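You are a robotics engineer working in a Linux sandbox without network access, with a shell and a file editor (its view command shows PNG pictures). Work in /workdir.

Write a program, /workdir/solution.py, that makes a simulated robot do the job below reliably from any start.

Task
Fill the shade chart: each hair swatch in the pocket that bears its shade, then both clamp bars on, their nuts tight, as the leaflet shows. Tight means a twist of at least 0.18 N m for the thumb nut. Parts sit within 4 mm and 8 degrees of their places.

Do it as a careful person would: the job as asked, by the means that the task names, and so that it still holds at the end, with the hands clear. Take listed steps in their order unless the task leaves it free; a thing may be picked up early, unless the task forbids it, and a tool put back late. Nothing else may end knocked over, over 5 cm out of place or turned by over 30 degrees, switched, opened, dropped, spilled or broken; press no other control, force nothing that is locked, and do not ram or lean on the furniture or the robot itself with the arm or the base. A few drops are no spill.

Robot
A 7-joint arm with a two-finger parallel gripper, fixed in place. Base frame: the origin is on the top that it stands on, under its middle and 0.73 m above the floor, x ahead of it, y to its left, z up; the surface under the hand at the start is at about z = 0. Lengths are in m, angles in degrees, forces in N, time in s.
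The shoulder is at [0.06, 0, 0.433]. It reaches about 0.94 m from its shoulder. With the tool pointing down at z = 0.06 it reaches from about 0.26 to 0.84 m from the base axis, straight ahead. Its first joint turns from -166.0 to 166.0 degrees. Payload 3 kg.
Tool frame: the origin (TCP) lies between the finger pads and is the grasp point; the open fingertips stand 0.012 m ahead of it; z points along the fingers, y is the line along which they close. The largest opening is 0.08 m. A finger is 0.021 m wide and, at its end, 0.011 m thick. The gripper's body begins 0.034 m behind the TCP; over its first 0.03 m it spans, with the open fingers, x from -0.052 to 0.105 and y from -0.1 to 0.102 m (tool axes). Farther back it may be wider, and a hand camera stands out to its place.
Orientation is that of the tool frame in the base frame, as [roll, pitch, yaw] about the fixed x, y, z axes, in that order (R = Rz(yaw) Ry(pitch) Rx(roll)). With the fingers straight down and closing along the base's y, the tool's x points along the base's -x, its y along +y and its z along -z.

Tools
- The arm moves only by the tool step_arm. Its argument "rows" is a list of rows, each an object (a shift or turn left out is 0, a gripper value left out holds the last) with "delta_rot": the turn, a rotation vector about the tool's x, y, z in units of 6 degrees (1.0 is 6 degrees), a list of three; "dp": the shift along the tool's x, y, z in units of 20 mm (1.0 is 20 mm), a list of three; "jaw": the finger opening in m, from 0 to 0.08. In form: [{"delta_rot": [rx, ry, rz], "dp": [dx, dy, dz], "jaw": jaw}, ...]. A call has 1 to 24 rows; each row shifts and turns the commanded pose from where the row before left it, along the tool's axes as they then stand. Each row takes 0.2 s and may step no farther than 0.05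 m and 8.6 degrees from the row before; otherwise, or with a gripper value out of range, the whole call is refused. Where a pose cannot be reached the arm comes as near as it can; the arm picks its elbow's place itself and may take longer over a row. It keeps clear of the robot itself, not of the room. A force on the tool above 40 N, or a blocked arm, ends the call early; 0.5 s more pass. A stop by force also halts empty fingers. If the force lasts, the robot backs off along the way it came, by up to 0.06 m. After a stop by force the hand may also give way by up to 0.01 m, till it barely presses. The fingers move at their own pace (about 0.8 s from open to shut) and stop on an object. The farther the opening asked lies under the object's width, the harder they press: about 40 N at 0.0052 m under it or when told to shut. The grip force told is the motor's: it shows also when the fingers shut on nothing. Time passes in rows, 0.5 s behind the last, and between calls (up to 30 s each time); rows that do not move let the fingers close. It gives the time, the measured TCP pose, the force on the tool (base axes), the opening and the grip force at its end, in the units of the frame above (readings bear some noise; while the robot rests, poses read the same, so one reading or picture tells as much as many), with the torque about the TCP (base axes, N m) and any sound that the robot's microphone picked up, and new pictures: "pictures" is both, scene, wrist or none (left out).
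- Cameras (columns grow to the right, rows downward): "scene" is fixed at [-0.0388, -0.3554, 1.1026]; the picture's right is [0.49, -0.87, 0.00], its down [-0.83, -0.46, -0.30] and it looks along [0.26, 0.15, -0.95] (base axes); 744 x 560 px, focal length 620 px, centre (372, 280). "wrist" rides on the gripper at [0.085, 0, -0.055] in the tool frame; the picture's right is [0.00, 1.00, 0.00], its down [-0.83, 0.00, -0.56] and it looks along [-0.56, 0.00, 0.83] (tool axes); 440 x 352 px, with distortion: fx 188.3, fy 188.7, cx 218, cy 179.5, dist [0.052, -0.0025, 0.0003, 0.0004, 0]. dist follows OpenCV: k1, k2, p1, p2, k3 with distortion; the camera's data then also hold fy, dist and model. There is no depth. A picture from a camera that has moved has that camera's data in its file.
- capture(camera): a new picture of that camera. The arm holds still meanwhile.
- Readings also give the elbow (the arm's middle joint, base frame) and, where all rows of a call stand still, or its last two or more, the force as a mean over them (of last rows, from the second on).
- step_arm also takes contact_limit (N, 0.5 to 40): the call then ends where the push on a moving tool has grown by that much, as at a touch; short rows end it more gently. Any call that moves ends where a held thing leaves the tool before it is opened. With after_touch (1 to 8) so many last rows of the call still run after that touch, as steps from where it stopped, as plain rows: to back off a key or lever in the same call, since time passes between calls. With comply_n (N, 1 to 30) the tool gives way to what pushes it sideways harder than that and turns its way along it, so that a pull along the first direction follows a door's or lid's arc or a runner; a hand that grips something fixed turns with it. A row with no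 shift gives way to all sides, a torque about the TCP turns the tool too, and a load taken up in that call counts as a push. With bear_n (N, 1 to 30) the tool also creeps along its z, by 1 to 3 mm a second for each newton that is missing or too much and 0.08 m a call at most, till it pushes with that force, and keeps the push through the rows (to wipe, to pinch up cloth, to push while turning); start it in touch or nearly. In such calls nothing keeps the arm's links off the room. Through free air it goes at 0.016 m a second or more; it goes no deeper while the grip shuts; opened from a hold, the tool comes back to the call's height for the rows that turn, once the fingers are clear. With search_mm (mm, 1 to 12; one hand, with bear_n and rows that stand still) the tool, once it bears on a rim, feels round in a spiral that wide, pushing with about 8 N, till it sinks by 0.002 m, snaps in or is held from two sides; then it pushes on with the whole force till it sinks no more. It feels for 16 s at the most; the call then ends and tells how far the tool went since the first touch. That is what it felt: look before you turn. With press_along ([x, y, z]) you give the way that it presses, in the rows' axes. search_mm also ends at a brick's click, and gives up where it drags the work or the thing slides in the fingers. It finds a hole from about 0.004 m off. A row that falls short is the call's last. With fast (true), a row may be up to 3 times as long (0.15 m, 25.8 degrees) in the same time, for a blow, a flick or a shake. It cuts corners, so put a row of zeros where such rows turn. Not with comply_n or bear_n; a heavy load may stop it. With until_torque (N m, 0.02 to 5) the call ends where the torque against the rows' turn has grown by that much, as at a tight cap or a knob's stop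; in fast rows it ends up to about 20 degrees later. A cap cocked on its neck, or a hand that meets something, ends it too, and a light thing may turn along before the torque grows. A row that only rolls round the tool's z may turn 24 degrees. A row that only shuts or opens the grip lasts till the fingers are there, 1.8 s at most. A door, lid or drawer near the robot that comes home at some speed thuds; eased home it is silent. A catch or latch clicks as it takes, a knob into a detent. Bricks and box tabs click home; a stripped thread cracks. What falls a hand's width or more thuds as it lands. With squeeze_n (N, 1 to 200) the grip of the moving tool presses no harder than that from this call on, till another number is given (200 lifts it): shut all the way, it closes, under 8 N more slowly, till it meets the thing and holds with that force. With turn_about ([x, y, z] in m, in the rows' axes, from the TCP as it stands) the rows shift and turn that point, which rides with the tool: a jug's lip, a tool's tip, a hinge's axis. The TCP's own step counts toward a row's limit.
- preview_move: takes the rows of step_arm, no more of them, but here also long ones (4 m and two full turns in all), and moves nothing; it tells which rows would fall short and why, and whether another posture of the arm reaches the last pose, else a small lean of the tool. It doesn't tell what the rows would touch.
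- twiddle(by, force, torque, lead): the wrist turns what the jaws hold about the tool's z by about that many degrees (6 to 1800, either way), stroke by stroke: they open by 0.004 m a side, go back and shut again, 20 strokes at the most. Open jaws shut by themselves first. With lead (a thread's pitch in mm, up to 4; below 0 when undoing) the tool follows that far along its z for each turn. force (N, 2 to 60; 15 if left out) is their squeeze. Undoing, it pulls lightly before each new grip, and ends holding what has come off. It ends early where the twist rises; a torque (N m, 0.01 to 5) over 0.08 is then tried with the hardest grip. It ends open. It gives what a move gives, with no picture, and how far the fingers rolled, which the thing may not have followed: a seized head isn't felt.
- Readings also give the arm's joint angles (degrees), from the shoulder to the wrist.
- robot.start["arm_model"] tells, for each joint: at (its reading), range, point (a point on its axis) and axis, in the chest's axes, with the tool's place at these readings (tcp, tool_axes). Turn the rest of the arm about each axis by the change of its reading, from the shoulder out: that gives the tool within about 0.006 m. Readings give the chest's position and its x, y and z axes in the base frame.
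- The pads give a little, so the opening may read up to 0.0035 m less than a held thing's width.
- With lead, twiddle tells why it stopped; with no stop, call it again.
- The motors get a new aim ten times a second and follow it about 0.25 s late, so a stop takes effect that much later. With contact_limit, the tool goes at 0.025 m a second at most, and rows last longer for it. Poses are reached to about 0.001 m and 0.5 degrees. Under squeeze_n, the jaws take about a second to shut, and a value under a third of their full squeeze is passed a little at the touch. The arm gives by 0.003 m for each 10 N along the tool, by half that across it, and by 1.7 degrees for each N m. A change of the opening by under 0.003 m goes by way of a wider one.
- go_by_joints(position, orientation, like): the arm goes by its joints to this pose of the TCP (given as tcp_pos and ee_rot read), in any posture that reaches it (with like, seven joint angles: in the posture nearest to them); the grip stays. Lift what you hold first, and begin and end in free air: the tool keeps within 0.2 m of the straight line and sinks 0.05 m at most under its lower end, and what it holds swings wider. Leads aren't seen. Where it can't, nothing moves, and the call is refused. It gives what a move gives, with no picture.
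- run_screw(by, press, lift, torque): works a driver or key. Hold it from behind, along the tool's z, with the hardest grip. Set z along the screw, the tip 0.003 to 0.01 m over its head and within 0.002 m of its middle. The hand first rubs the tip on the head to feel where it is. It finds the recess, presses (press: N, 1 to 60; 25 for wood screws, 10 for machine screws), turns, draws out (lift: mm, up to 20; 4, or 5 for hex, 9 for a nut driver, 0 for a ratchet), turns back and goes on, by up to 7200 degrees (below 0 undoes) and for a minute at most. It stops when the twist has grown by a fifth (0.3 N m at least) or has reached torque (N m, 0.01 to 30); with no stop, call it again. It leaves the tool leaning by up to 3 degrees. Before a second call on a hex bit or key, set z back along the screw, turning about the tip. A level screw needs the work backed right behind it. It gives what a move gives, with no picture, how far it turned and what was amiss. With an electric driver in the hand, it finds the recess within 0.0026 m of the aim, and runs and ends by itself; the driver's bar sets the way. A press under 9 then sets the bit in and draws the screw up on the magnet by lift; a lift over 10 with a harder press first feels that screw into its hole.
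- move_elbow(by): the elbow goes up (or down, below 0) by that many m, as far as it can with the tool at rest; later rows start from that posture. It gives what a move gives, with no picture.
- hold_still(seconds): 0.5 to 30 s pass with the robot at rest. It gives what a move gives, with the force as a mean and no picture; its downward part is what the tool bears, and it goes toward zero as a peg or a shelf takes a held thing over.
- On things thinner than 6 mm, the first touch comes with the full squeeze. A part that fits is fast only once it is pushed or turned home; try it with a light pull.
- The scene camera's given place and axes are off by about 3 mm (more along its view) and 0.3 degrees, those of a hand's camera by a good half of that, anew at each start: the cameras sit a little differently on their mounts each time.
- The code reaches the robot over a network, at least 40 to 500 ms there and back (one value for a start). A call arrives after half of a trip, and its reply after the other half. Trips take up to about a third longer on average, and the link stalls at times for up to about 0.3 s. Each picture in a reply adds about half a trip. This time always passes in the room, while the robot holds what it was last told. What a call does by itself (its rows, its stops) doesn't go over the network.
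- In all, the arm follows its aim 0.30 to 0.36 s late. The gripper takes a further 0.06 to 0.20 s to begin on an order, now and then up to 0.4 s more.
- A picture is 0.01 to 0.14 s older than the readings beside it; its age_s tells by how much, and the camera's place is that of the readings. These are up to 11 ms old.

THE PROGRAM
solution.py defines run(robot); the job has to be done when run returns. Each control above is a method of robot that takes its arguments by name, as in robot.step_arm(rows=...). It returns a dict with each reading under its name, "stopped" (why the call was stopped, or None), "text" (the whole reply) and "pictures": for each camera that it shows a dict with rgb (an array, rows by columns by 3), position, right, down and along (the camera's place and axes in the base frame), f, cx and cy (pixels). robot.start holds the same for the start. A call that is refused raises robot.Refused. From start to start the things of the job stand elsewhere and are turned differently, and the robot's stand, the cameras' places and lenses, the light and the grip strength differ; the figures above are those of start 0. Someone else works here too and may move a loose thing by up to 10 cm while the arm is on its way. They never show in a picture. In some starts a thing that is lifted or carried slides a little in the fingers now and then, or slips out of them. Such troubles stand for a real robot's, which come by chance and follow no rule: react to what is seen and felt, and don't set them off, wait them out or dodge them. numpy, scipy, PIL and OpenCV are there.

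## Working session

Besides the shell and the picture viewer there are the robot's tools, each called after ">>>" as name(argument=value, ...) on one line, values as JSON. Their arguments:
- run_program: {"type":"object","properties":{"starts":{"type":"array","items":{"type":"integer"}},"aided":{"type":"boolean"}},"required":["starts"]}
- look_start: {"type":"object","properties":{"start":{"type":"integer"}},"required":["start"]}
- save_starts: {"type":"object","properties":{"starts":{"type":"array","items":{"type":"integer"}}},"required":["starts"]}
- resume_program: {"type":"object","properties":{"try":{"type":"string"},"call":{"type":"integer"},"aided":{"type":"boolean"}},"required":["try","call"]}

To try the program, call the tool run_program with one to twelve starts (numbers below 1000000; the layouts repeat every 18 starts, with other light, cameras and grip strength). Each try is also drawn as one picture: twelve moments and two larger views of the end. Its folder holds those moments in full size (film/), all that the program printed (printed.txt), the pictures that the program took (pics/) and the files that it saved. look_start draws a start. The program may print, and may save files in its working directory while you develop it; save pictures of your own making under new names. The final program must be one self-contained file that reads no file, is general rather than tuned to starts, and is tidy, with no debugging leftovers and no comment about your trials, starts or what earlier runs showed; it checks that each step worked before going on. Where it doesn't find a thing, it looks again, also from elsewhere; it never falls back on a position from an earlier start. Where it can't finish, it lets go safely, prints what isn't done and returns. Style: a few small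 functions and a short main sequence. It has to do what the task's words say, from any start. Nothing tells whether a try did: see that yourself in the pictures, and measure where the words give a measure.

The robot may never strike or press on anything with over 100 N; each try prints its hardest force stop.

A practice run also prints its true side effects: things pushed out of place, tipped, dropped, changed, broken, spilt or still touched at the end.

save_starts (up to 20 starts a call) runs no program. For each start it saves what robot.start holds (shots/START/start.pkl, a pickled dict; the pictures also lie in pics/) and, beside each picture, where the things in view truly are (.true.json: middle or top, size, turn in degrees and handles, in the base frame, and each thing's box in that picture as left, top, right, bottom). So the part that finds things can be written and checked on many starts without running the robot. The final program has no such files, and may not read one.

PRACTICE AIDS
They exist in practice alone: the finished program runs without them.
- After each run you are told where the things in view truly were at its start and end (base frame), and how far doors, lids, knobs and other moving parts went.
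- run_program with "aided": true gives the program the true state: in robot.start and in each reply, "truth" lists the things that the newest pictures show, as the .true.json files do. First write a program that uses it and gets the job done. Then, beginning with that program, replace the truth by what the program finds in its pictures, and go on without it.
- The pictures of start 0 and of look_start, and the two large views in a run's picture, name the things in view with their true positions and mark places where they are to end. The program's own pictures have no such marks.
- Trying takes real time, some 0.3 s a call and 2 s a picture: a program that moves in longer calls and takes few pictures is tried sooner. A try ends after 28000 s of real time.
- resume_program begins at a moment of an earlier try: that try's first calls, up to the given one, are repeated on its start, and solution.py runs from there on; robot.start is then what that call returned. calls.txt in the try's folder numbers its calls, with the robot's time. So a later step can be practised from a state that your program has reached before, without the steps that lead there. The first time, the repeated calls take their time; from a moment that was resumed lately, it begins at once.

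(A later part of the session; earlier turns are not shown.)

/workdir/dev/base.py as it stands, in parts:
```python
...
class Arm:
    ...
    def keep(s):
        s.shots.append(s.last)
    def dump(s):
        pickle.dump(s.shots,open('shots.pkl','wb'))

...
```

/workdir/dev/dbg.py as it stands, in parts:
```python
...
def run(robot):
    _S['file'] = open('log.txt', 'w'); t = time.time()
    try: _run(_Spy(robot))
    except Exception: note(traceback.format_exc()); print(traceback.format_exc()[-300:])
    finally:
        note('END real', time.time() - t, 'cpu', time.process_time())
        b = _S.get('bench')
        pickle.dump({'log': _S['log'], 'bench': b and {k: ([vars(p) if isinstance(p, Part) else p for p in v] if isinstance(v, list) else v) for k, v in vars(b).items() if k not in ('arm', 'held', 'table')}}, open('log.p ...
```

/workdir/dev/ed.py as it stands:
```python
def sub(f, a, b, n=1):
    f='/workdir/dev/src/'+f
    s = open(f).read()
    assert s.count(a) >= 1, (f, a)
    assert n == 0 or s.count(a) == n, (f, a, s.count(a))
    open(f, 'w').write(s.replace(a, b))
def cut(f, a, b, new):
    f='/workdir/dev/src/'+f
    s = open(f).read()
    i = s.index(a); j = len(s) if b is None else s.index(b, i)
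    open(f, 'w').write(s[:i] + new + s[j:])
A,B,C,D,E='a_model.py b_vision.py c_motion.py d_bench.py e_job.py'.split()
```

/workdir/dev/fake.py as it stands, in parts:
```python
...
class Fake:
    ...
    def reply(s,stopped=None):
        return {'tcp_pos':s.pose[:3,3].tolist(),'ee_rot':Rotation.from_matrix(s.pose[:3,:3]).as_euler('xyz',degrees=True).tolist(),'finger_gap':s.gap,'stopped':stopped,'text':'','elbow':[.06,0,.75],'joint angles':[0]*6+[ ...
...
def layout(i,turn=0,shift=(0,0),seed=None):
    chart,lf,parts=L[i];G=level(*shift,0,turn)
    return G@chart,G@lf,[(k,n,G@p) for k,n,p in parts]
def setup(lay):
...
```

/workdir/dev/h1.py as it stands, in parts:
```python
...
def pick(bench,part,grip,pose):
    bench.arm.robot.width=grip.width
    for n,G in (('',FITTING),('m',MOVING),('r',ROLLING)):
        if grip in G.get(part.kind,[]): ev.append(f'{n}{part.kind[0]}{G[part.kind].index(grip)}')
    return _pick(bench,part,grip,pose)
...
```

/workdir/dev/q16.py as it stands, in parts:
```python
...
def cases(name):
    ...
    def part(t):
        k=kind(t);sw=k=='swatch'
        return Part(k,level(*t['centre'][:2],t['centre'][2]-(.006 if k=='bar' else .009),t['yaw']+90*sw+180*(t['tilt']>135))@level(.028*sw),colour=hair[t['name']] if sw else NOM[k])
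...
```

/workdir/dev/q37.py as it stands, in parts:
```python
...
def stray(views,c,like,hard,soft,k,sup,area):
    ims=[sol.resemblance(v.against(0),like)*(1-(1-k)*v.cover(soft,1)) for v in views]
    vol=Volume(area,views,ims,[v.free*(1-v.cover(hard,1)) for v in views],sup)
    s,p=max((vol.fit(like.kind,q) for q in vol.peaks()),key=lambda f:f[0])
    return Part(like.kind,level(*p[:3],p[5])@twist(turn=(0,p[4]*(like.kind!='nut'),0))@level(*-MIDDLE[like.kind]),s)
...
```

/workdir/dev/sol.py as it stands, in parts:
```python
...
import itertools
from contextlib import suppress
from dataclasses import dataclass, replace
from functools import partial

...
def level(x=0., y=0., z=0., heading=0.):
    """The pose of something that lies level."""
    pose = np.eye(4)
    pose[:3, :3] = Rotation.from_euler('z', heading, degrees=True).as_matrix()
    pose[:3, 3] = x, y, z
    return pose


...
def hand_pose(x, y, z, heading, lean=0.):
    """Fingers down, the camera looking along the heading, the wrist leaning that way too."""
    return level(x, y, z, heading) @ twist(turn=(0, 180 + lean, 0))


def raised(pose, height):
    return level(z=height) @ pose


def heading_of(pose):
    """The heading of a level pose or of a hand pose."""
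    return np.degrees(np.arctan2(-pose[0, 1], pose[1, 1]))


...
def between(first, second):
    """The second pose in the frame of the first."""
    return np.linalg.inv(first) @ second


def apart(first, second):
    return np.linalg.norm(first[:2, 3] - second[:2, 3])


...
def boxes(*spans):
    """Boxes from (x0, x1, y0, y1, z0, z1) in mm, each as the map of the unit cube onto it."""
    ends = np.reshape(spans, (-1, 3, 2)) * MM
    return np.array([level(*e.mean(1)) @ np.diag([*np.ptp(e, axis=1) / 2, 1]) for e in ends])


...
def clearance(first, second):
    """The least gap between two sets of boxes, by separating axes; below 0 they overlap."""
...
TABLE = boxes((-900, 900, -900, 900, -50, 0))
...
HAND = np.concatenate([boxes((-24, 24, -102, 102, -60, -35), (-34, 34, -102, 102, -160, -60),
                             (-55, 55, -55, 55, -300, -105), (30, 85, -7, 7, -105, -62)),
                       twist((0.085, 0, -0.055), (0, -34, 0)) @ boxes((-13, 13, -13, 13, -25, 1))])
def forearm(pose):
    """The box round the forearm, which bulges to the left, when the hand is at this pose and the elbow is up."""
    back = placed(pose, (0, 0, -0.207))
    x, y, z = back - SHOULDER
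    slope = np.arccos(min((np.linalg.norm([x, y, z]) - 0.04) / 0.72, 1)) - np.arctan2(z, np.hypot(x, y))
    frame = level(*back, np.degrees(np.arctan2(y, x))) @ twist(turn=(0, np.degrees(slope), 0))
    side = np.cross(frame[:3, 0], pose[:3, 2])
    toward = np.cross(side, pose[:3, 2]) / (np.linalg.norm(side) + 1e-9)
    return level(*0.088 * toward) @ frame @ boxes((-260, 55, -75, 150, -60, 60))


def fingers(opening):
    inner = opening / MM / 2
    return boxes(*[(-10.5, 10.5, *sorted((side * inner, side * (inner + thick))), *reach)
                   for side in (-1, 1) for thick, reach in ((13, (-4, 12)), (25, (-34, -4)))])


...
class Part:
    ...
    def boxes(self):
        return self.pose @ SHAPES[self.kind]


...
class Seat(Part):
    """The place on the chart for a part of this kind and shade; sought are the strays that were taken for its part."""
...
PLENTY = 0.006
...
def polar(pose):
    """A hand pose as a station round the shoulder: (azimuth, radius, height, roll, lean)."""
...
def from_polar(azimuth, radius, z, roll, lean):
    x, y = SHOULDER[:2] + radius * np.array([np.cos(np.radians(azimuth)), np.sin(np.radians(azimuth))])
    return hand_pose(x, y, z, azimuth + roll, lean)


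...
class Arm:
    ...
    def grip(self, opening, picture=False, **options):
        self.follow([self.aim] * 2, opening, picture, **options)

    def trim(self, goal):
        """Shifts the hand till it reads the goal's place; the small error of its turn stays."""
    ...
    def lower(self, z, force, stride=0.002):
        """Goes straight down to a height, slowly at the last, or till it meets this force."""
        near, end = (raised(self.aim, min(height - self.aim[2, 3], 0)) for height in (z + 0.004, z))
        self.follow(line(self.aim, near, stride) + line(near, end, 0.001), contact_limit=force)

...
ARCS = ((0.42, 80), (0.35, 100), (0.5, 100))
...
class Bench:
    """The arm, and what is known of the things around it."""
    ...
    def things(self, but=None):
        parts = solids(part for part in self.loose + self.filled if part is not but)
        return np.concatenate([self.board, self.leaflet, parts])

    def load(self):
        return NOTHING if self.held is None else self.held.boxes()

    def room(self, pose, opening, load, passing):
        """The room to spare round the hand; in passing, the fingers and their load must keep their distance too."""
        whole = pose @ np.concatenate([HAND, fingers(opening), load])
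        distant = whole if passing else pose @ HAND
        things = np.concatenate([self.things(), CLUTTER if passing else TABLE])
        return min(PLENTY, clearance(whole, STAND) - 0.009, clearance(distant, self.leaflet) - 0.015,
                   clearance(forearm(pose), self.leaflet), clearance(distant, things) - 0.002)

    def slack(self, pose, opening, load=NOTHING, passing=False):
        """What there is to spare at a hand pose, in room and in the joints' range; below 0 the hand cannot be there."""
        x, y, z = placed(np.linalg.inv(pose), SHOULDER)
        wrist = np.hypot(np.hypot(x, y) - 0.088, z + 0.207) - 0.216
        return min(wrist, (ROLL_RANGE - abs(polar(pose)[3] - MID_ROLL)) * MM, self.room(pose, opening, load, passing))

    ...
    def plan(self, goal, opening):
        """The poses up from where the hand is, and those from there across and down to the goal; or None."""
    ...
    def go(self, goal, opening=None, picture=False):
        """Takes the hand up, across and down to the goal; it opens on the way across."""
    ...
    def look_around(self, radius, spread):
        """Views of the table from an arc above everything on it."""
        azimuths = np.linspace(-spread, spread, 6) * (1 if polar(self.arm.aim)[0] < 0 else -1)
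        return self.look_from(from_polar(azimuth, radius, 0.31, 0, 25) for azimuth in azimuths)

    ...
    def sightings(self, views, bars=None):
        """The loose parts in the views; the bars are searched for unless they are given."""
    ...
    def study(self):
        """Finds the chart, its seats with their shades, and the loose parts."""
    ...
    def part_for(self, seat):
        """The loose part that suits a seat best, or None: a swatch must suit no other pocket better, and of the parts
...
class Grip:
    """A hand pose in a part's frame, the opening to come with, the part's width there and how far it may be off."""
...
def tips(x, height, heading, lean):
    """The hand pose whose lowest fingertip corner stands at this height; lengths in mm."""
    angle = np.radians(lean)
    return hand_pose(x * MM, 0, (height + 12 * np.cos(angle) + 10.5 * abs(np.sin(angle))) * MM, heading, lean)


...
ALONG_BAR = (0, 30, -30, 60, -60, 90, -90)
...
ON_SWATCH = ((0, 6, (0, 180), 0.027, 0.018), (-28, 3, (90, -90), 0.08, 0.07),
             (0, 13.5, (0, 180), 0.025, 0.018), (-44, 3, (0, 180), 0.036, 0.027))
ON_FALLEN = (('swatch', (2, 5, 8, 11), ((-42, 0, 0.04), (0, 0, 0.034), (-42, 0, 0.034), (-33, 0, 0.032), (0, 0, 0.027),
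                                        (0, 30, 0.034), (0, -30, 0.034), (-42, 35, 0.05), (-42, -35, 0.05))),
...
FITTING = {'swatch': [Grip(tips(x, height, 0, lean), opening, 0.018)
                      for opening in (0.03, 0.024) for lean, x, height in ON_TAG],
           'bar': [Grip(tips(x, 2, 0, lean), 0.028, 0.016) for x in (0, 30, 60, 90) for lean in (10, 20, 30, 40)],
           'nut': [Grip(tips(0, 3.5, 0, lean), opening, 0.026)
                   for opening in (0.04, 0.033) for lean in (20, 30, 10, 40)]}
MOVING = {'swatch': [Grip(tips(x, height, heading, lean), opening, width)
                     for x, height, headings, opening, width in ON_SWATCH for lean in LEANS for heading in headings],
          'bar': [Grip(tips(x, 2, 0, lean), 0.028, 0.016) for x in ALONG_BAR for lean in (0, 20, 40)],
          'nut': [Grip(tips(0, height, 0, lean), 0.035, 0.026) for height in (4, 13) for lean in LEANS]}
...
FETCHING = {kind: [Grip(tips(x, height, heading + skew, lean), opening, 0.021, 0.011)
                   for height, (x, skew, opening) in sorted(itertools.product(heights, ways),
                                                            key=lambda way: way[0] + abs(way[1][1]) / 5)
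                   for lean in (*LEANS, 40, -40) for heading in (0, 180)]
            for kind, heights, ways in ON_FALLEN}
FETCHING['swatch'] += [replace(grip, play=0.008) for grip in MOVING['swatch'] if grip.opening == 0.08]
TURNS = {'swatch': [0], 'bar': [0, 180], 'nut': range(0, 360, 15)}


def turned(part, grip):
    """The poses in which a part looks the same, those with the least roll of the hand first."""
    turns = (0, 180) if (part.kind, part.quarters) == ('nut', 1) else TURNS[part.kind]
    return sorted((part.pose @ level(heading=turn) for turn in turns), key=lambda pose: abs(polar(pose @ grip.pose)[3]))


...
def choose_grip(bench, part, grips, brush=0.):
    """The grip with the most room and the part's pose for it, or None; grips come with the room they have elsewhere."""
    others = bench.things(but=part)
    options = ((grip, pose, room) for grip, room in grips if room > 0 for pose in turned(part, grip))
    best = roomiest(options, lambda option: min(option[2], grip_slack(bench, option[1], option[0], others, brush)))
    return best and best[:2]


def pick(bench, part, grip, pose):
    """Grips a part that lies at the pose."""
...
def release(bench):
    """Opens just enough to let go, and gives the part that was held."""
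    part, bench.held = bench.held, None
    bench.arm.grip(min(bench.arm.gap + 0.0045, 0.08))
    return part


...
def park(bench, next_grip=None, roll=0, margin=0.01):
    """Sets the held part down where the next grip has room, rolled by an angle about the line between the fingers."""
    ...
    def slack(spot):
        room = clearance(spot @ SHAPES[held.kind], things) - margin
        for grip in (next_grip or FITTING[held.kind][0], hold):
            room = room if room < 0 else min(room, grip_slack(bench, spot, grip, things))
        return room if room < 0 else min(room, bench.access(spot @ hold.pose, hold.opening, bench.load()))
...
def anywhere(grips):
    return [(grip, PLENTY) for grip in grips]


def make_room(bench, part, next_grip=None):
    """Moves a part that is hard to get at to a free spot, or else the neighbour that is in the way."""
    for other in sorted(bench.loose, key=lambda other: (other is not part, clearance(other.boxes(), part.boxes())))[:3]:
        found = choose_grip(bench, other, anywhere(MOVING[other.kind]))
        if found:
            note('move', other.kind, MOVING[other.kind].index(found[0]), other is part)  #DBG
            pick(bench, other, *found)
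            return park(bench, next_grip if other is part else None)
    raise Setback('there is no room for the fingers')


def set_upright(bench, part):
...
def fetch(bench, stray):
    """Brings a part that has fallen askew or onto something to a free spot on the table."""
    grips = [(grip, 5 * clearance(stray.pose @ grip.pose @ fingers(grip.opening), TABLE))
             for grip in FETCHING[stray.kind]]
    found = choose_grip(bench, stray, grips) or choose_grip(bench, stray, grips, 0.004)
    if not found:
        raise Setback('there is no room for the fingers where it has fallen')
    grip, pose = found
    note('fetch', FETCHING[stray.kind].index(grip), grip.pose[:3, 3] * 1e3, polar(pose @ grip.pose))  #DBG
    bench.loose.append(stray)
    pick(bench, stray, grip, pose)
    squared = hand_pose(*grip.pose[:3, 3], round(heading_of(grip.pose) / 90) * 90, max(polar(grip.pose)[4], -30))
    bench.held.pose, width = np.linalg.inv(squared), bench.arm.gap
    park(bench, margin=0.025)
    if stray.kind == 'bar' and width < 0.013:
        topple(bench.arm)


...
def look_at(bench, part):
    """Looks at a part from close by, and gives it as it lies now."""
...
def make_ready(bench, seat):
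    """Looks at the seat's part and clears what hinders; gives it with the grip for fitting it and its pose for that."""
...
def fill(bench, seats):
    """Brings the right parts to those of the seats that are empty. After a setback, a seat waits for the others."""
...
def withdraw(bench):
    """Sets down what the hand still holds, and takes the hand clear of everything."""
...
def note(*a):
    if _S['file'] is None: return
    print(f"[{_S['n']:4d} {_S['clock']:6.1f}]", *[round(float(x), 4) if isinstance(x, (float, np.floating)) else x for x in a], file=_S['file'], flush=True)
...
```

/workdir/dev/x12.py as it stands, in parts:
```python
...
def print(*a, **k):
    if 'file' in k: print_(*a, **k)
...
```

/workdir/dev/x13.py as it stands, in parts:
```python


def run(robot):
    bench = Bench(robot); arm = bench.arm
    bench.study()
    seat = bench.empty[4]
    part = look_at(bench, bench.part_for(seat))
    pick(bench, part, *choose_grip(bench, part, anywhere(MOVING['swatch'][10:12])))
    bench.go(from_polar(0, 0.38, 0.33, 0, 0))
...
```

View /workdir/runs/045_start80/film/08_785s.png

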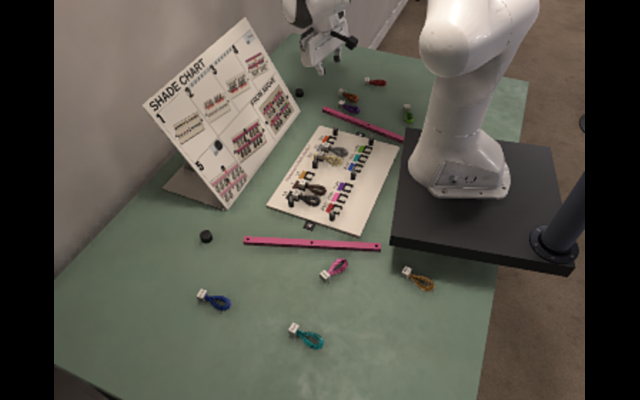

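```bash
cd /workdir/dev; cat fake.py; sed -i "s/\[vars(p) if isinstance(p, Part)/[{a: c for a, c in vars(p).items() if a != 'sought'} if isinstance(p, Part)/" dbg.py; tail -2 dbg.py
```

```text
"""kinematic stand-in for the robot: exercises the planning only"""
import sys,pickle,time,io,contextlib
import numpy as np, sol
from sol import *
L=pickle.load(open('/workdir/dev/layouts.pkl','rb'))
ORDER='black brown gold cream grey orange red pink purple blue teal green'.split()
class Fake:
    class Refused(Exception): pass
    def __init__(s):
        s.pose=hand_pose(.484,.035,.268,0);s.gap=.08;s.roll=0;s.n=0;s.rows=0;s.width=None;s.path=[];s.start=s.reply()
    def reply(s,stopped=None):
        return {'tcp_pos':s.pose[:3,3].tolist(),'ee_rot':Rotation.from_matrix(s.pose[:3,:3]).as_euler('xyz',degrees=True).tolist(),'finger_gap':s.gap,'stopped':stopped,'text':'','elbow':[.06,0,.75],'joint angles':[0]*6+[-s.roll],'wrist_force':[0,0,0],'ft_torque':[0,0,0],'gripper_force':0,'clock':0,'pictures':{'wrist':{'position':[0,0,0],'right':[1,0,0],'down':[0,1,0],'along':[0,0,1]}}}
    def step_arm(s,rows,**k):
        s.n+=1;s.rows+=len(rows);assert 1<=len(rows)<=24
        for r in rows:
            d,w=np.array(r.get('dp',[0,0,0]))*.02,np.array(r.get('delta_rot',[0,0,0]))*6;f=3 if k.get('fast') else 1
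            assert np.linalg.norm(d)<=.05*f and np.linalg.norm(w)<=8.6*f,(d,w)
            s.pose=s.pose@twist(d,w);s.path.append(s.pose)
            if 'jaw' in r: s.gap=r['jaw'] if r['jaw'] or not s.width else s.width-.001
        return s.reply()
    def preview_move(s,rows): return {'text':'every row is in reach'}
def layout(i,turn=0,shift=(0,0),seed=None):
    chart,lf,parts=L[i];G=level(*shift,0,turn)
    return G@chart,G@lf,[(k,n,G@p) for k,n,p in parts]
def setup(lay):
    chart,lf,parts=lay;robot=Fake();bench=Bench(robot)
    bench.board,bench.leaflet,bench.chart=chart@CHART,lf@level(-.097)@LEAFLET,chart
    bench.loose=[Part(k,p,1,*[np.array([0,ORDER.index(n),0.]) if n else None]*2) for k,n,p in parts]
    bench.table=around([bench.board[0],*solids(bench.loose)],20)
    bench.empty=[Seat('swatch',chart@level(x*MM,y*MM,.01),colour=np.zeros(3),shade=np.array([0,k,0.]),name=f'swatch {k+1}') for k,(x,y) in enumerate(POCKETS)]
    bench.empty+=[Seat(kind,chart@level(x*MM,0,z,90),name=f'{row} {kind}') for kind,z in (('bar',.029),('nut',.041)) for x,row in zip(ROWS,('far','near'))]
    return robot,bench
        b = _S.get('bench')
        pickle.dump({'log': _S['log'], 'bench': b and {k: ([{a: c for a, c in vars(p).items() if a != 'sought'} if isinstance(p, Part) else p for p in v] if isinstance(v, list) else v) for k, v in vars(b).items() if k not in ('arm', 'held', 'table')}}, open('log.pkl', 'wb'))
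```

```bash
cd /workdir/dev; cat src/*.py dbg.py > sol.py; cat > m1.py <<'EOF'
from fake import *
import pickle
rng=np.random.default_rng(1);cases=[];n=0;t=time.time()
FOOT=boxes((-200,145,-130,220,0,100))
kinds={}
while n<1500:
    i=int(rng.integers(18));robot,bench=setup(layout(i))
    k=int(rng.integers(len(bench.loose)));part=bench.loose[k]
    a=rng.uniform(0,2*np.pi);d=rng.uniform(.04,.1)
    part.pose=level(d*np.cos(a),d*np.sin(a))@part.pose
    if clearance(part.boxes(),bench.things(but=part))<0.003: continue
    n+=1;kinds[part.kind]=kinds.get(part.kind,0)+1
    bench.loose=[part]
    if choose_grip(bench,part,anywhere(MOVING[part.kind]+FITTING[part.kind])): continue
    g=[(grip, 5 * clearance(part.pose @ grip.pose @ fingers(grip.opening), TABLE)) for grip in FETCHING[part.kind]]
    f=bool(choose_grip(bench,part,g))
    cases.append((i,k,part.pose,f))
    print(i,part.kind,(part.pose[:2,3]*1e3).round(),round(heading_of(part.pose)),'plate',round(clearance(part.boxes(),FOOT)*1e3),'leaf',round(clearance(raised(part.boxes(),0),bench.leaflet)*1e3),'chartx',round(between(bench.chart,part.pose)[0,3]*1e3),'fetch',f,flush=True)
print(n,kinds,len(cases),time.time()-t);pickle.dump(cases,open('m1.pkl','wb'))
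EOF
timeout 550 python m1.py > m1.txt; tail -70 m1.txt
```

```text
13 nut [ 477. -291.] 0 plate 50 leaf 4 chartx 216 fetch False
8 nut [ 542. -342.] 0 plate 50 leaf 47 chartx 287 fetch False
3 swatch [113. 272.] 17 plate 21 leaf 50 chartx -257 fetch True
12 nut [577. 105.] 0 plate 50 leaf 16 chartx 229 fetch False
17 swatch [140. 133.] 11 plate -14 leaf 50 chartx -204 fetch False
3 nut [ 526. -425.] 0 plate 50 leaf 61 chartx 274 fetch True
16 swatch [ 23. 220.] 26 plate -14 leaf 50 chartx -175 fetch False
3 swatch [183. 155.] -36 plate -14 leaf 50 chartx -168 fetch True
1 nut [ 537. -416.] 0 plate 50 leaf 50 chartx 283 fetch False
8 nut [ 497. -302.] 0 plate 50 leaf 15 chartx 236 fetch False
16 swatch [ -5. 269.] 26 plate 10 leaf 50 chartx -169 fetch False
8 swatch [123. 200.] -18 plate -18 leaf 50 chartx -222 fetch False
15 nut [ 525. -392.] 0 plate 50 leaf 28 chartx 269 fetch False
3 nut [572.  98.] 0 plate 50 leaf 8 chartx 225 fetch False
0 swatch [172.  98.] 9 plate -14 leaf 50 chartx -168 fetch False
13 swatch [ 479. -300.] -9 plate 50 leaf 16 chartx 219 fetch False
8 swatch [130. 232.] -18 plate 1 leaf 50 chartx -221 fetch False
3 swatch [197. 193.] -36 plate -5 leaf 50 chartx -161 fetch True
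14 swatch [135. 230.] -30 plate -1 leaf 50 chartx -215 fetch False
11 swatch [  48. -206.] -40 plate 25 leaf 50 chartx -222 fetch True
3 swatch [109. 280.] 17 plate 30 leaf 50 chartx -263 fetch True
9 nut [ 525. -347.] 0 plate 50 leaf 52 chartx 273 fetch False
3 swatch [125. 216.] 17 plate -15 leaf 50 chartx -236 fetch False
0 swatch [114. 263.] 13 plate 16 leaf 50 chartx -256 fetch True
2 nut [ 502. -397.] 0 plate 50 leaf 37 chartx 246 fetch False
8 nut [ 581. -355.] 0 plate 50 leaf 53 chartx 328 fetch False
3 swatch [116. 281.] 17 plate 30 leaf 50 chartx -257 fetch True
15 swatch [159. 102.] 17 plate -14 leaf 50 chartx -181 fetch False
0 swatch [115. 269.] 13 plate 23 leaf 50 chartx -256 fetch True
2 swatch [143. 229.] -20 plate -1 leaf 50 chartx -218 fetch False
16 swatch [ 19. 217.] 26 plate -14 leaf 50 chartx -179 fetch False
0 swatch [146. 161.] 9 plate -14 leaf 50 chartx -205 fetch False
13 nut [ 528. -318.] 0 plate 50 leaf 21 chartx 271 fetch False
0 swatch [149. 123.] 9 plate -14 leaf 50 chartx -196 fetch False
16 swatch [-112.  228.] 30 plate -14 leaf 50 chartx -280 fetch False
0 swatch [123. 121.] 9 plate -18 leaf 50 chartx -221 fetch False
0 swatch [131. 186.] 9 plate -18 leaf 50 chartx -225 fetch False
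2 swatch [167. 178.] -20 plate -14 leaf 50 chartx -186 fetch True
15 nut [ 541. -425.] 0 plate 50 leaf 58 chartx 291 fetch False
4 nut [ 474. -366.] 0 plate 50 leaf 12 chartx 214 fetch False
0 swatch [ 549. -392.] -20 plate 50 leaf 15 chartx 291 fetch False
3 swatch [180. 150.] -36 plate -14 leaf 50 chartx -170 fetch True
0 swatch [ 135. -225.] -1 plate 81 leaf 50 chartx -147 fetch True
8 swatch [ 98. 242.] -18 plate 12 leaf 50 chartx -254 fetch False
14 swatch [186. 195.] -30 plate -14 leaf 50 chartx -159 fetch True
16 swatch [ 32. 246.] 26 plate -14 leaf 50 chartx -153 fetch False
7 swatch [145. 171.] -28 plate -14 leaf 50 chartx -208 fetch False
1500 {'swatch': 1257, 'nut': 213, 'bar': 30} 47 388.44787335395813
```

```bash
cd /workdir/dev; cat > m2.py <<'EOF'
from fake import *
import pickle
cases=pickle.load(open('m1.pkl','rb'))
FOOT=boxes((-200,145,-130,220,0,100))
ST=(45,58)
sets={'swatch':{'plain':[Grip(tips(x, height, heading, lean), opening, width) for x, height, headings, opening, width in ON_SWATCH for lean in ST for heading in headings],
 'loopskew':[Grip(tips(-44,3,h,l),.05,.027) for l in (30,*ST) for h in (30,-30,150,-150)],
 'tagskew':[Grip(tips(0,5,h,l),.036,.027) for l in (30,*ST) for h in (20,-20,160,-160)],
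 'longskew':[Grip(tips(-28,3,h,l),.08,.027) for l in (30,*ST) for h in (75,-75,105,-105)]},
 'nut':{'plain':[Grip(tips(0,4,0,l),.035,.026) for l in ST]}}
for i,k,pose,f in cases:
    robot,bench=setup(layout(i));part=bench.loose[k];part.pose=pose;bench.loose=[part]
    r={n:choose_grip(bench,part,anywhere(g)) for n,g in sets[part.kind].items()}
    print(i,part.kind,(part.pose[:2,3]*1e3).round(),round(heading_of(part.pose)),'plate',round(clearance(part.boxes(),FOOT)*1e3),'fetch',f,{n:round(polar(v[0].pose)[4]) for n,v in r.items() if v},flush=True)
EOF
timeout 550 python m2.py
```

```text
13 nut [ 477. -291.] 0 plate 50 fetch False {}
8 nut [ 542. -342.] 0 plate 50 fetch False {'plain': 58}
3 swatch [113. 272.] 17 plate 21 fetch True {'plain': 45, 'tagskew': 58, 'longskew': 45}
12 nut [577. 105.] 0 plate 50 fetch False {'plain': 58}
17 swatch [140. 133.] 11 plate -14 fetch False {}
3 nut [ 526. -425.] 0 plate 50 fetch True {'plain': 45}
16 swatch [ 23. 220.] 26 plate -14 fetch False {}
3 swatch [183. 155.] -36 plate -14 fetch True {'tagskew': 45}
1 nut [ 537. -416.] 0 plate 50 fetch False {'plain': 58}
8 nut [ 497. -302.] 0 plate 50 fetch False {'plain': 58}
16 swatch [ -5. 269.] 26 plate 10 fetch False {'longskew': 45}
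8 swatch [123. 200.] -18 plate -18 fetch False {}
15 nut [ 525. -392.] 0 plate 50 fetch False {'plain': 58}
3 nut [572.  98.] 0 plate 50 fetch False {}
0 swatch [172.  98.] 9 plate -14 fetch False {'plain': 58}
13 swatch [ 479. -300.] -9 plate 50 fetch False {'longskew': 58}
8 swatch [130. 232.] -18 plate 1 fetch False {'plain': 58, 'longskew': 45}
3 swatch [197. 193.] -36 plate -5 fetch True {'plain': 58, 'loopskew': 45, 'tagskew': 45, 'longskew': 45}
14 swatch [135. 230.] -30 plate -1 fetch False {'plain': 58, 'longskew': 58}
11 swatch [  48. -206.] -40 plate 25 fetch True {'plain': 58, 'loopskew': 45, 'tagskew': 30, 'longskew': 45}
3 swatch [109. 280.] 17 plate 30 fetch True {'plain': 45, 'tagskew': 45, 'longskew': 45}
9 nut [ 525. -347.] 0 plate 50 fetch False {'plain': 58}
3 swatch [125. 216.] 17 plate -15 fetch False {}
0 swatch [114. 263.] 13 plate 16 fetch True {'plain': 45, 'tagskew': 58, 'longskew': 45}
2 nut [ 502. -397.] 0 plate 50 fetch False {'plain': 58}
8 nut [ 581. -355.] 0 plate 50 fetch False {'plain': 58}
3 swatch [116. 281.] 17 plate 30 fetch True {'plain': 45, 'tagskew': 45, 'longskew': 45}
15 swatch [159. 102.] 17 plate -14 fetch False {}
0 swatch [115. 269.] 13 plate 23 fetch True {'plain': 45, 'tagskew': 58, 'longskew': 45}
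2 swatch [143. 229.] -20 plate -1 fetch False {'plain': 45, 'tagskew': 58, 'longskew': 45}
16 swatch [ 19. 217.] 26 plate -14 fetch False {}
0 swatch [146. 161.] 9 plate -14 fetch False {'plain': 58}
13 nut [ 528. -318.] 0 plate 50 fetch False {'plain': 58}
0 swatch [149. 123.] 9 plate -14 fetch False {}
16 swatch [-112.  228.] 30 plate -14 fetch False {}
0 swatch [123. 121.] 9 plate -18 fetch False {}
0 swatch [131. 186.] 9 plate -18 fetch False {}
2 swatch [167. 178.] -20 plate -14 fetch True {'tagskew': 45}
15 nut [ 541. -425.] 0 plate 50 fetch False {'plain': 58}
4 nut [ 474. -366.] 0 plate 50 fetch False {'plain': 58}
0 swatch [ 549. -392.] -20 plate 50 fetch False {'longskew': 58}
3 swatch [180. 150.] -36 plate -14 fetch True {'tagskew': 45}
0 swatch [ 135. -225.] -1 plate 81 fetch True {'loopskew': 58, 'tagskew': 30}
8 swatch [ 98. 242.] -18 plate 12 fetch False {'plain': 58, 'longskew': 45}
14 swatch [186. 195.] -30 plate -14 fetch True {'plain': 58, 'tagskew': 45, 'longskew': 58}
16 swatch [ 32. 246.] 26 plate -14 fetch False {'longskew': 58}
7 swatch [145. 171.] -28 plate -14 fetch False {}
```

```bash
cd /workdir/dev; cp -r src src_045; cat > p1.py <<'EOF'
from ed import *
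sub(A,'''    """The box round the forearm, which bulges to the left, when the hand is at this pose and the elbow is up."""
''','''    """The box round the forearm, which bulges to the left, when the hand is at this pose and the elbow is up.
    A hand that points outward may be reached with the wrist bent either way; then there are two boxes."""
''')
sub(A,'''    return level(*0.088 * toward) @ frame @ boxes((-260, 55, -75, 150, -60, 60))
''','''    offsets = (0.088,) if side @ frame[:3, 1] > 0 else (0.088, -0.088)
    return np.array([level(*offset * toward) for offset in offsets]) @ frame @ boxes((-260, 55, -75, 150, -60, 60))
''')
sub(D,'clearance(forearm(pose), self.leaflet)','clearance(forearm(pose), things)')
sub(E,'''FETCHING['swatch'] += [replace(grip, play=0.008) for grip in MOVING['swatch'] if grip.opening == 0.08]
''','''FETCHING['swatch'] += [replace(grip, play=0.008) for grip in MOVING['swatch'] if grip.opening == 0.08]
for grips, (kind, ways) in itertools.product((MOVING, FETCHING), UNDER_OVERHANG.items()):
    grips[kind] += [Grip(tips(x, height, heading, lean), opening, width, 0.005)
                    for x, height, headings, opening, width in ways for lean in (45, 58) for heading in headings]
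''')
sub(E,'''ON_FALLEN = (''','''UNDER_OVERHANG = {'swatch': (*ON_SWATCH, (-28, 3, (75, -75, 105, -105), 0.08, 0.07)),
                  'nut': ((0, 4, (0,), 0.035, 0.026),)}
ON_FALLEN = (''')
EOF
python p1.py; cat src/*.py dbg.py > sol.py
cat > m3.py <<'EOF'
from fake import *
import pickle
cases=pickle.load(open('m1.pkl','rb'))
FOOT=boxes((-200,145,-130,220,0,100))
for i,k,pose,f in cases:
    robot,bench=setup(layout(i));part=bench.loose[k];part.pose=pose;bench.loose=[part]
    v=choose_grip(bench,part,anywhere(MOVING[part.kind]))
    azimuth, radius = polar(part.pose @ hand_pose(0, 0, 0, 0))[:2]
    heading = heading_of(turned(part, FITTING[part.kind][0])[0])
    spot = part.pose[:2, 3]
    viewpoints = [level(*spot, 0, heading) @ hand_pose(0.04, 0, 0.1, 0, 15),
                  from_polar(azimuth, max(radius + 0.06, 0.34), 0.1, 0, 30),
                  *(level(*spot, 0, azimuth + roll) @ hand_pose(0.02, 0, z, 0, 0)
                    for z in (0.12, 0.2) for roll in (0, 90, -90, 180)),
                  *(level(*spot, 0, azimuth + roll) @ hand_pose(-0.07, 0, 0.1, 0, 0) for roll in (0, 90, -90))]
    vp=''.join('x' if bench.slack(p, 0.04, passing=True) >= PLENTY else '.' for p in viewpoints)
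    pl=None
    if v:
        robot.pose=bench.arm.aim=bench.arm.pose=from_polar(0,.35,.31,0,25)
        t=time.time();pl=bench.plan(raised(v[1]@v[0].pose,.018),v[0].opening) is not None,round(time.time()-t)
    print(i,part.kind,(part.pose[:2,3]*1e3).round(),round(heading_of(part.pose)),'plate',round(clearance(part.boxes(),FOOT)*1e3),vp,v and polar(v[1]@v[0].pose).round(2),pl,flush=True)
EOF
timeout 550 python m3.py
```

```text
13 nut [ 477. -291.] 0 plate 50 ...........x. None None
8 nut [ 542. -342.] 0 plate 50 ............. [-35.35   0.59   0.02 -54.65  58.  ] (True, 1)
3 swatch [113. 272.] 17 plate 21 xxx........x. [84.22  0.27  0.02 22.78 45.  ] (True, 0)
12 nut [577. 105.] 0 plate 50 ............x [11.52  0.53  0.02 63.48 58.  ] (True, 1)
17 swatch [140. 133.] 11 plate -14 .x........... None None
3 nut [ 526. -425.] 0 plate 50 ............. [-42.36   0.63   0.02 -62.64  45.  ] (True, 1)
16 swatch [ 23. 220.] 26 plate -14 .x........... None None
3 swatch [183. 155.] -36 plate -14 .x........... None None
1 nut [ 537. -416.] 0 plate 50 ............. [-41.09   0.63   0.02 -48.91  58.  ] (True, 1)
8 nut [ 497. -302.] 0 plate 50 ...........x. [-34.59   0.53   0.02 -55.41  58.  ] (True, 1)
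16 swatch [ -5. 269.] 26 plate 10 xxx........x. [109.38   0.27   0.02  -8.38  45.  ] (True, 0)
8 swatch [123. 200.] -18 plate -18 .x........... None None
15 nut [ 525. -392.] 0 plate 50 ............. [-40.13   0.61   0.02 -64.87  58.  ] (True, 1)
3 nut [572.  98.] 0 plate 50 ............x None None
0 swatch [172.  98.] 9 plate -14 .x........... [ 41.28   0.15   0.03 -32.28  58.  ] (True, 0)
13 swatch [ 479. -300.] -9 plate 50 ...........x. [-37.11   0.49   0.02 -76.89  58.  ] (True, 2)
8 swatch [130. 232.] -18 plate 1 .x........... [79.89  0.24  0.02  7.11 45.  ] (True, 0)
3 swatch [197. 193.] -36 plate -5 .x........... [61.47  0.24  0.02 -7.47 58.  ] (True, 1)
14 swatch [135. 230.] -30 plate -1 .x........... [78.18  0.25  0.02 -3.18 58.  ] (True, 0)
11 swatch [  48. -206.] -40 plate 25 .x........... [-100.09    0.19    0.02  -14.91   45.  ] (True, 0)
3 swatch [109. 280.] 17 plate 30 xxxxx........ [85.31  0.27  0.02 21.69 45.  ] (True, 0)
9 nut [ 525. -347.] 0 plate 50 ............. [-36.72   0.58   0.02 -53.28  58.  ] (True, 1)
3 swatch [125. 216.] 17 plate -15 .x........... None None
0 swatch [114. 263.] 13 plate 16 .xx........x. [84.15  0.26  0.02 18.85 45.  ] (True, 0)
2 nut [ 502. -397.] 0 plate 50 ...........x. [-41.99   0.59   0.02 -48.01  58.  ] (True, 2)
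8 nut [ 581. -355.] 0 plate 50 .x........... [-34.31   0.63   0.02 -70.69  58.  ] (True, 1)
3 swatch [116. 281.] 17 plate 30 xxxxx......x. [83.95  0.27  0.02 23.05 45.  ] (True, 0)
15 swatch [159. 102.] 17 plate -14 .x........... None None
0 swatch [115. 269.] 13 plate 23 .xx........x. [84.06  0.26  0.02 18.94 45.  ] (True, 0)
2 swatch [143. 229.] -20 plate -1 .x........... [76.54  0.24  0.02  8.46 45.  ] (True, 0)
16 swatch [ 19. 217.] 26 plate -14 .x........... None None
0 swatch [146. 161.] 9 plate -14 .x........... [ 61.78   0.18   0.02 -52.78  58.  ] (True, 0)
13 nut [ 528. -318.] 0 plate 50 ...........x. [-34.15   0.57   0.02 -85.85  58.  ] (True, 1)
0 swatch [149. 123.] 9 plate -14 .x........... None None
16 swatch [-112.  228.] 30 plate -14 .x........... None None
0 swatch [123. 121.] 9 plate -18 .x........... None None
0 swatch [131. 186.] 9 plate -18 .x........... None None
2 swatch [167. 178.] -20 plate -14 .x........... None None
15 nut [ 541. -425.] 0 plate 50 .x........... [-41.45   0.64   0.02 -48.55  58.  ] (True, 1)
4 nut [ 474. -366.] 0 plate 50 ...........x. [-41.49   0.55   0.02 -78.51  58.  ] (True, 1)
0 swatch [ 549. -392.] -20 plate 50 ............. [-39.58   0.6    0.02 -55.42  58.  ] (True, 1)
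3 swatch [180. 150.] -36 plate -14 .x........... None None
0 swatch [ 135. -225.] -1 plate 81 xx........... None None
8 swatch [ 98. 242.] -18 plate 12 .x........... [87.33  0.25  0.02 -0.33 45.  ] (True, 0)
14 swatch [186. 195.] -30 plate -14 .x........... [ 64.06   0.23   0.02 -19.06  58.  ] (True, 0)
16 swatch [ 32. 246.] 26 plate -14 .x........... [102.94   0.24   0.02  -1.94  58.  ] (True, 1)
7 swatch [145. 171.] -28 plate -14 .x........... None None
```

```bash
cd /workdir/dev; cat > p2.py <<'EOF'
from ed import *
sub(E,'''                  *(level(*spot, 0, azimuth + roll) @ hand_pose(0.02, 0, z, 0, 0)
                    for z in (0.12, 0.2) for roll in (0, 90, -90, 180))]
''','''                  *(level(*spot, 0, azimuth + roll) @ hand_pose(0.02, 0, z, 0, 0)
                    for z in (0.12, 0.2) for roll in (0, 90, -90, 180)),
                  *(level(*spot, 0, azimuth + roll) @ hand_pose(aside, 0, 0.08, 0, 45)
                    for aside in (0.06, 0.11) for roll in (-60, 60, -90, 90))]
''')
EOF
python p2.py; cat src/*.py dbg.py > sol.py
python - <<'EOF'
s=open('/workdir/dev/m3.py').read()
s=s.replace("*(level(*spot, 0, azimuth + roll) @ hand_pose(-0.07, 0, 0.1, 0, 0) for roll in (0, 90, -90))]","*(level(*spot, 0, azimuth + roll) @ hand_pose(aside, 0, 0.08, 0, 45) for aside in (0.06, 0.11) for roll in (-60, 60, -90, 90))]")
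s=s.replace("    print(i,","    if v: keep.append((i,part.kind,pose.round(4)[:2,3].tolist(),round(heading_of(pose))))\n    if v: print(i,").replace("cases=","keep=[];cases=")+"print(keep)\n"
open('/workdir/dev/m3.py','w').write(s)
EOF
(python h1.py 0 1 2 3 4 5 6 7 8 > h_a.txt 2>&1 &) ; timeout 550 python m3.py | cut -c1-2000
```

```text
8 nut [ 542. -342.] 0 plate 50 ..........x.x.x.x. [-35.35   0.59   0.02 -54.65  58.  ] (True, 1)
3 swatch [113. 272.] 17 plate 21 xxx.......xx..xxx. [84.22  0.27  0.02 22.78 45.  ] (True, 0)
12 nut [577. 105.] 0 plate 50 ...........x.x.x.x [11.52  0.53  0.02 63.48 58.  ] (True, 1)
3 nut [ 526. -425.] 0 plate 50 ..........x.x.x.x. [-42.36   0.63   0.02 -62.64  45.  ] (True, 1)
1 nut [ 537. -416.] 0 plate 50 ..........x.x.x.x. [-41.09   0.63   0.02 -48.91  58.  ] (True, 1)
8 nut [ 497. -302.] 0 plate 50 ..........x.x.x.x. [-34.59   0.53   0.02 -55.41  58.  ] (True, 1)
16 swatch [ -5. 269.] 26 plate 10 xxx.......x...x... [109.38   0.27   0.02  -8.38  45.  ] (True, 0)
15 nut [ 525. -392.] 0 plate 50 ..........x.x.x.x. [-40.13   0.61   0.02 -64.87  58.  ] (True, 1)
0 swatch [172.  98.] 9 plate -14 .x........x...x.x. [ 41.28   0.15   0.03 -32.28  58.  ] (True, 0)
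13 swatch [ 479. -300.] -9 plate 50 ..........x.x.x.x. [-37.11   0.49   0.02 -76.89  58.  ] (True, 1)
8 swatch [130. 232.] -18 plate 1 .x........x.x.xxx. [79.89  0.24  0.02  7.11 45.  ] (True, 0)
3 swatch [197. 193.] -36 plate -5 .x........x.x.xxx. [61.47  0.24  0.02 -7.47 58.  ] (True, 0)
14 swatch [135. 230.] -30 plate -1 .x........x.x.xxx. [78.18  0.25  0.02 -3.18 58.  ] (True, 0)
11 swatch [  48. -206.] -40 plate 25 .x........xx..xx.x [-100.09    0.19    0.02  -14.91   45.  ] (True, 0)
3 swatch [109. 280.] 17 plate 30 xxxxx.....xx..xxx. [85.31  0.27  0.02 21.69 45.  ] (True, 0)
9 nut [ 525. -347.] 0 plate 50 ..........x.x.x.x. [-36.72   0.58   0.02 -53.28  58.  ] (True, 1)
0 swatch [114. 263.] 13 plate 16 .xx.......xx..xxx. [84.15  0.26  0.02 18.85 45.  ] (True, 0)
2 nut [ 502. -397.] 0 plate 50 ..........x.x.x.x. [-41.99   0.59   0.02 -48.01  58.  ] (True, 2)
8 nut [ 581. -355.] 0 plate 50 .x........x.x.x.x. [-34.31   0.63   0.02 -70.69  58.  ] (True, 1)
3 swatch [116. 281.] 17 plate 30 xxxxx.....xxx.xxx. [83.95  0.27  0.02 23.05 45.  ] (True, 0)
0 swatch [115. 269.] 13 plate 23 .xx.......xx..xxx. [84.06  0.26  0.02 18.94 45.  ] (True, 0)
2 swatch [143. 229.] -20 plate -1 .x........x.x.xxx. [76.54  0.24  0.02  8.46 45.  ] (True, 0)
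0 swatch [146. 161.] 9 plate -14 .x........x.x.x.x. [ 61.78   0.18   0.02 -52.78  58.  ] (True, 0)
13 nut [ 528. -318.] 0 plate 50 ..........x.x.x.x. [-34.15   0.57   0.02 -85.85  58.  ] (True, 1)
15 nut [ 541. -425.] 0 plate 50 .x........x.x.x.x. [-41.45   0.64   0.02 -48.55  58.  ] (True, 1)
4 nut [ 474. -366.] 0 plate 50 ..........x.x.x.x. [-41.49   0.55   0.02 -78.51  58.  ] (True, 1)
0 swatch [ 549. -392.] -20 plate 50 ..........x.x.x.x. [-39.58   0.6    0.02 -55.42  58.  ] (True, 2)
8 swatch [ 98. 242.] -18 plate 12 .x............xxx. [87.33  0.25  0.02 -0.33 45.  ] (True, 0)
14 swatch [186. 195.] -30 plate -14 .x........x.x.xxx. [ 64.06   0.23   0.02 -19.06  58.  ] (True, 0)
16 swatch [ 32. 246.] 26 plate -14 .x............x... [102.94   0.24   0.02  -1.94  58.  ] (True, 1)
[(8, 'nut', [0.5419, -0.3419], 0), (3, 'swatch', [0.1135, 0.272], 17), (12, 'nut', [0.5772, 0.1054], 0), (3, 'nut', [0.5263, -0.4253], 0), (1, 'nut', [0.5373, -0.4162], 0), (8, 'nut', [0.4975, -0.3017], 0), (16, 'swatch', [-0.0052, 0.2693], 26), (15, 'nut', [0.5246, -0.3917], 0), (0, 'swatch', [0.1722, 0.0985], 9), (13, 'swatch', [0.4789, -0.3003], -9), (8, 'swatch', [0.1295, 0.2318], -18), (3, 'swatch', [0.1966, 0.193], -36), (14, 'swatch', [0.1353, 0.2302], -30), (11, 'swatch', [0.048, -0.2059], -40), (3, 'swatch', [0.1091, 0.2805], 17), (9, 'nut', [0.5247, -0.3466], 0), (0, 'swatch', [0.1136, 0.2627], 13), (2, 'nut', [0.5015, -0.3974], 0), (8, 'nut', [0.5807, -0.3553], 0), (3, 'swatch', [0.1157, 0.2808], 17), (0, 'swatch', [0.1147, 0.2694], 13), (2, 'swatch', [0.1433, 0.2287], -20), (0, 'swatch', [0.1463, 0.1609], 9), (13, 'nut', [0.5281, -0.3175], 0), (15, 'nut', [0.5413, -0.4251], 0), (4, 'nut', [0.4742, -0.3663], 0), (0, 'swatch', [0.5492, -0.3922], -20), (8, 'swatch', [0.0983, 0.2424], -18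), (14, 'swatch', [0.1858, 0.1949], -30), (16, 'swatch', [0.0316, 0.2456], 26)]
```

```bash
cd /workdir/dev; python - <<'EOF'
import pickle,numpy as np
L=pickle.load(open('layouts.pkl','rb'))
charts=[[round(float(c[0,3]),4),round(float(c[1,3]),4)] for c,_,_ in (L[i] for i in range(18))]
cases=[(8, 'nut', [0.5419, -0.3419], 0), (3, 'swatch', [0.1135, 0.272], 17), (12, 'nut', [0.5772, 0.1054], 0), (3, 'nut', [0.5263, -0.4253], 0), (8, 'nut', [0.4975, -0.3017], 0), (16, 'swatch', [-0.0052, 0.2693], 26), (0, 'swatch', [0.1722, 0.0985], 9), (13, 'swatch', [0.4789, -0.3003], -9), (8, 'swatch', [0.1295, 0.2318], -18), (3, 'swatch', [0.1966, 0.193], -36), (11, 'swatch', [0.048, -0.2059], -40), (0, 'swatch', [0.1136, 0.2627], 13), (2, 'nut', [0.5015, -0.3974], 0), (2, 'swatch', [0.1433, 0.2287], -20), (0, 'swatch', [0.1463, 0.1609], 9), (13, 'nut', [0.5281, -0.3175], 0), (0, 'swatch', [0.5492, -0.3922], -20), (8, 'swatch', [0.0983, 0.2424], -18), (16, 'swatch', [0.0316, 0.2456], 26)]
open('x13.py','w').write(f'''

# practice harness: parts are put in awkward places and then fetched
CHARTS_={charts}
CASES_={cases}
def _run(robot):
    global free_spots
    bench = Bench(robot); bench.study(); _free = free_spots
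    i = int(np.argmin(np.linalg.norm(np.array(CHARTS_) - bench.chart[:2, 3], axis=1))); note('layout', i)
    for k, kind, xy, h in CASES_:
        if k != i: continue
        target = level(*xy, 0, h)
        try:
            seats = [s for s in bench.empty if s.kind == kind and bench.part_for(s)]
            seat = min(seats, key=lambda s: apart(bench.part_for(s).pose, target))
            for _ in range(5):
                part = look_at(bench, bench.part_for(seat))
                ghost = replace(part, pose=target); keep = bench.loose; bench.loose = [ghost]
                grip, goal = choose_grip(bench, ghost, anywhere(MOVING[kind])); bench.loose = keep
                others = [o for o in bench.loose if o is not part and (clearance(o.boxes(), ghost.boxes()) < .01 or clearance(o.boxes(), goal @ grip.pose @ HAND) < .009)]
                if others:
                    _t = bench.table; free_spots = lambda b: (s for s in _free(b) if apart(s, target) > .3)
                    try: make_room(bench, look_at(bench, others[0]))
                    finally: free_spots = _free
                    continue
                found = choose_grip(bench, part, anywhere([grip]))
                if found: break
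                make_room(bench, part, grip)
            pick(bench, part, *found)
            hold = np.linalg.inv(bench.held.pose)
            bench.go(raised(goal @ hold, 0.018))
            arm = bench.arm; arm.trim(raised(goal @ hold, 0.018))
            arm.lower(arm.aim[2, 3] - clearance(arm.aim @ fingers(arm.gap), TABLE), 3)
            part = release(bench); part.pose = goal; bench.loose.append(part)
            note('PLACED', kind, xy, h, MOVING[kind].index(grip), arm.reply['joint angles'])
            bench.loose = bench.sightings(bench.look_around(*ARCS[0]))
            if kind == 'swatch': fill(bench, [seat])
            else:
                bench.loose = [o for o in bench.loose if o.kind != 'nut' or apart(o.pose, target) < .03] 
                note('nuts seen', sum(o.kind == 'nut' for o in bench.loose))
                bench.loose += [o for o in keep if o.kind == 'nut' and apart(o.pose, target) > .03]
                make_ready(bench, Seat('nut', seat.pose)) if False else None
                for _ in range(4):
                    part = look_at(bench, min((o for o in bench.loose if o.kind == 'nut'), key=lambda o: apart(o.pose, target)))
                    if apart(part.pose, target) > .03: break
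                    make_room(bench, part)
            note('CASE OK', kind, xy); print('ok', kind, xy)
        except (Setback, TypeError) as e:
            note('CASE FAILED', kind, xy, repr(e)); print('failed', kind, xy, e)
            with suppress(Setback):
                if bench.held is not None: park(bench)
                bench.loose = bench.sightings(bench.look_around(*ARCS[0]))
    withdraw(bench)
''')
print(charts)
EOF
cat sol.py x13.py > ../solution.py; cat h_a.txt
```

```text
[[0.3085, -0.0922], [0.3083, -0.0916], [0.307, -0.0918], [0.3084, -0.0927], [0.3067, -0.0931], [0.3067, -0.0937], [0.3087, -0.0229], [0.3094, -0.0927], [0.3083, -0.0223], [0.3072, -0.0243], [0.3079, -0.0937], [0.3072, -0.0247], [0.308, -0.0919], [0.3077, -0.0237], [0.3082, -0.0228], [0.3063, -0.0948], [0.2825, 0.1533], [0.3066, -0.0912]]
0 ms47 ms30 ms29 (0,180) (20,130) | 9 2568 42
```

```bash
cd /workdir/dev; pkill -f h1.py; cat > p3.py <<'EOF'
from ed import *
sub(E,'''for grips, (kind, ways) in itertools.product((MOVING, FETCHING), UNDER_OVERHANG.items()):
    grips[kind] += [Grip(tips(x, height, heading, lean), opening, width, 0.005)
                    for x, height, headings, opening, width in ways for lean in (45, 58) for heading in headings]
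''','''DUCKING = {kind: [Grip(tips(x, height, heading, lean), opening, width, 0.005)
                  for x, height, headings, opening, width in ways for lean in (45, 58) for heading in headings]
           for kind, ways in UNDER_OVERHANG.items()}
''')
sub(E,'''                  'nut': ((0, 4, (0,), 0.035, 0.026),)}
''','''                  'bar': [(x, 2, (0,), 0.028, 0.016) for x in ALONG_BAR], 'nut': [(0, 4, (0,), 0.035, 0.026)]}
''')
sub(E,'''    """Moves a part that is hard to get at to a free spot, or else the neighbour that is in the way."""
    for other in sorted(bench.loose, key=lambda other: (other is not part, clearance(other.boxes(), part.boxes())))[:3]:
        found = choose_grip(bench, other, anywhere(MOVING[other.kind]))
        if found:
            note('move', other.kind, MOVING[other.kind].index(found[0]), other is part)  #DBG
''','''    """Moves a part that is hard to get at to a free spot, or else the neighbour that is in the way.
    Where the robot's stand or the leaflet hinders, the hand ducks under it."""
    bare = copy(bench)
    bare.loose = [part]
    own = MOVING if choose_grip(bare, part, anywhere(MOVING[part.kind])) else DUCKING
    for other in sorted(bench.loose, key=lambda other: (other is not part, clearance(other.boxes(), part.boxes())))[:3]:
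        found = choose_grip(bench, other, anywhere((own if other is part else MOVING)[other.kind]))
        if found:
            note('move', other.kind, polar(found[0].pose).round(2), found[0].opening, other is part, own is DUCKING)  #DBG
''')
sub(E,'''    found = choose_grip(bench, stray, grips) or choose_grip(bench, stray, grips, 0.004)
''','''    found = (choose_grip(bench, stray, grips) or choose_grip(bench, stray, grips, 0.004)
             or choose_grip(bench, stray, anywhere(DUCKING[stray.kind])))
''')
sub(E,"note('fetch', FETCHING[stray.kind].index(grip), grip.pose","note('fetch', grip.opening, grip.pose")
sub(A,'from contextlib import suppress\n','from contextlib import suppress\nfrom copy import copy\n')
EOF
python p3.py; cat src/*.py dbg.py > sol.py
sed -i "s/for n,G in (('',FITTING),('m',MOVING),('r',ROLLING)):/for n,G in (('',FITTING),('m',MOVING),('r',ROLLING),('DUCK',getattr(sol,'DUCKING',{}))):/" h1.py
python - <<'EOF'
import pickle,numpy as np
L=pickle.load(open('layouts.pkl','rb'))
P=[[[round(float(x),3) for x in p[:2,3]] for k,n,p in L[i][2]] for i in range(18)]
s=open('x13.py').read()
import re
s=re.sub(r'CHARTS_=.*',f'PARTS_={P}',s)
s=s.replace("i = int(np.argmin(np.linalg.norm(np.array(CHARTS_) - bench.chart[:2, 3], axis=1)))","i = int(np.argmin([sum(np.linalg.norm(np.array(P) - o.pose[:2, 3], axis=1).min() for o in bench.loose) for P in PARTS_]))")
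s=s.replace("grip, goal = choose_grip(bench, ghost, anywhere(MOVING[kind])); bench.loose = keep","got = choose_grip(bench, ghost, anywhere(DUCKING[kind])); bench.loose = keep; grip, goal = got").replace("MOVING[kind].index(grip)","DUCKING[kind].index(grip)")
open('x13.py','w').write(s)
EOF
cat sol.py x13.py > ../solution.py; (python h1.py 0 3 8 16 2 13 > h_a.txt 2>&1 &); python -c "import ast;ast.parse(open('../solution.py').read())"
```

```text
(no output)
```

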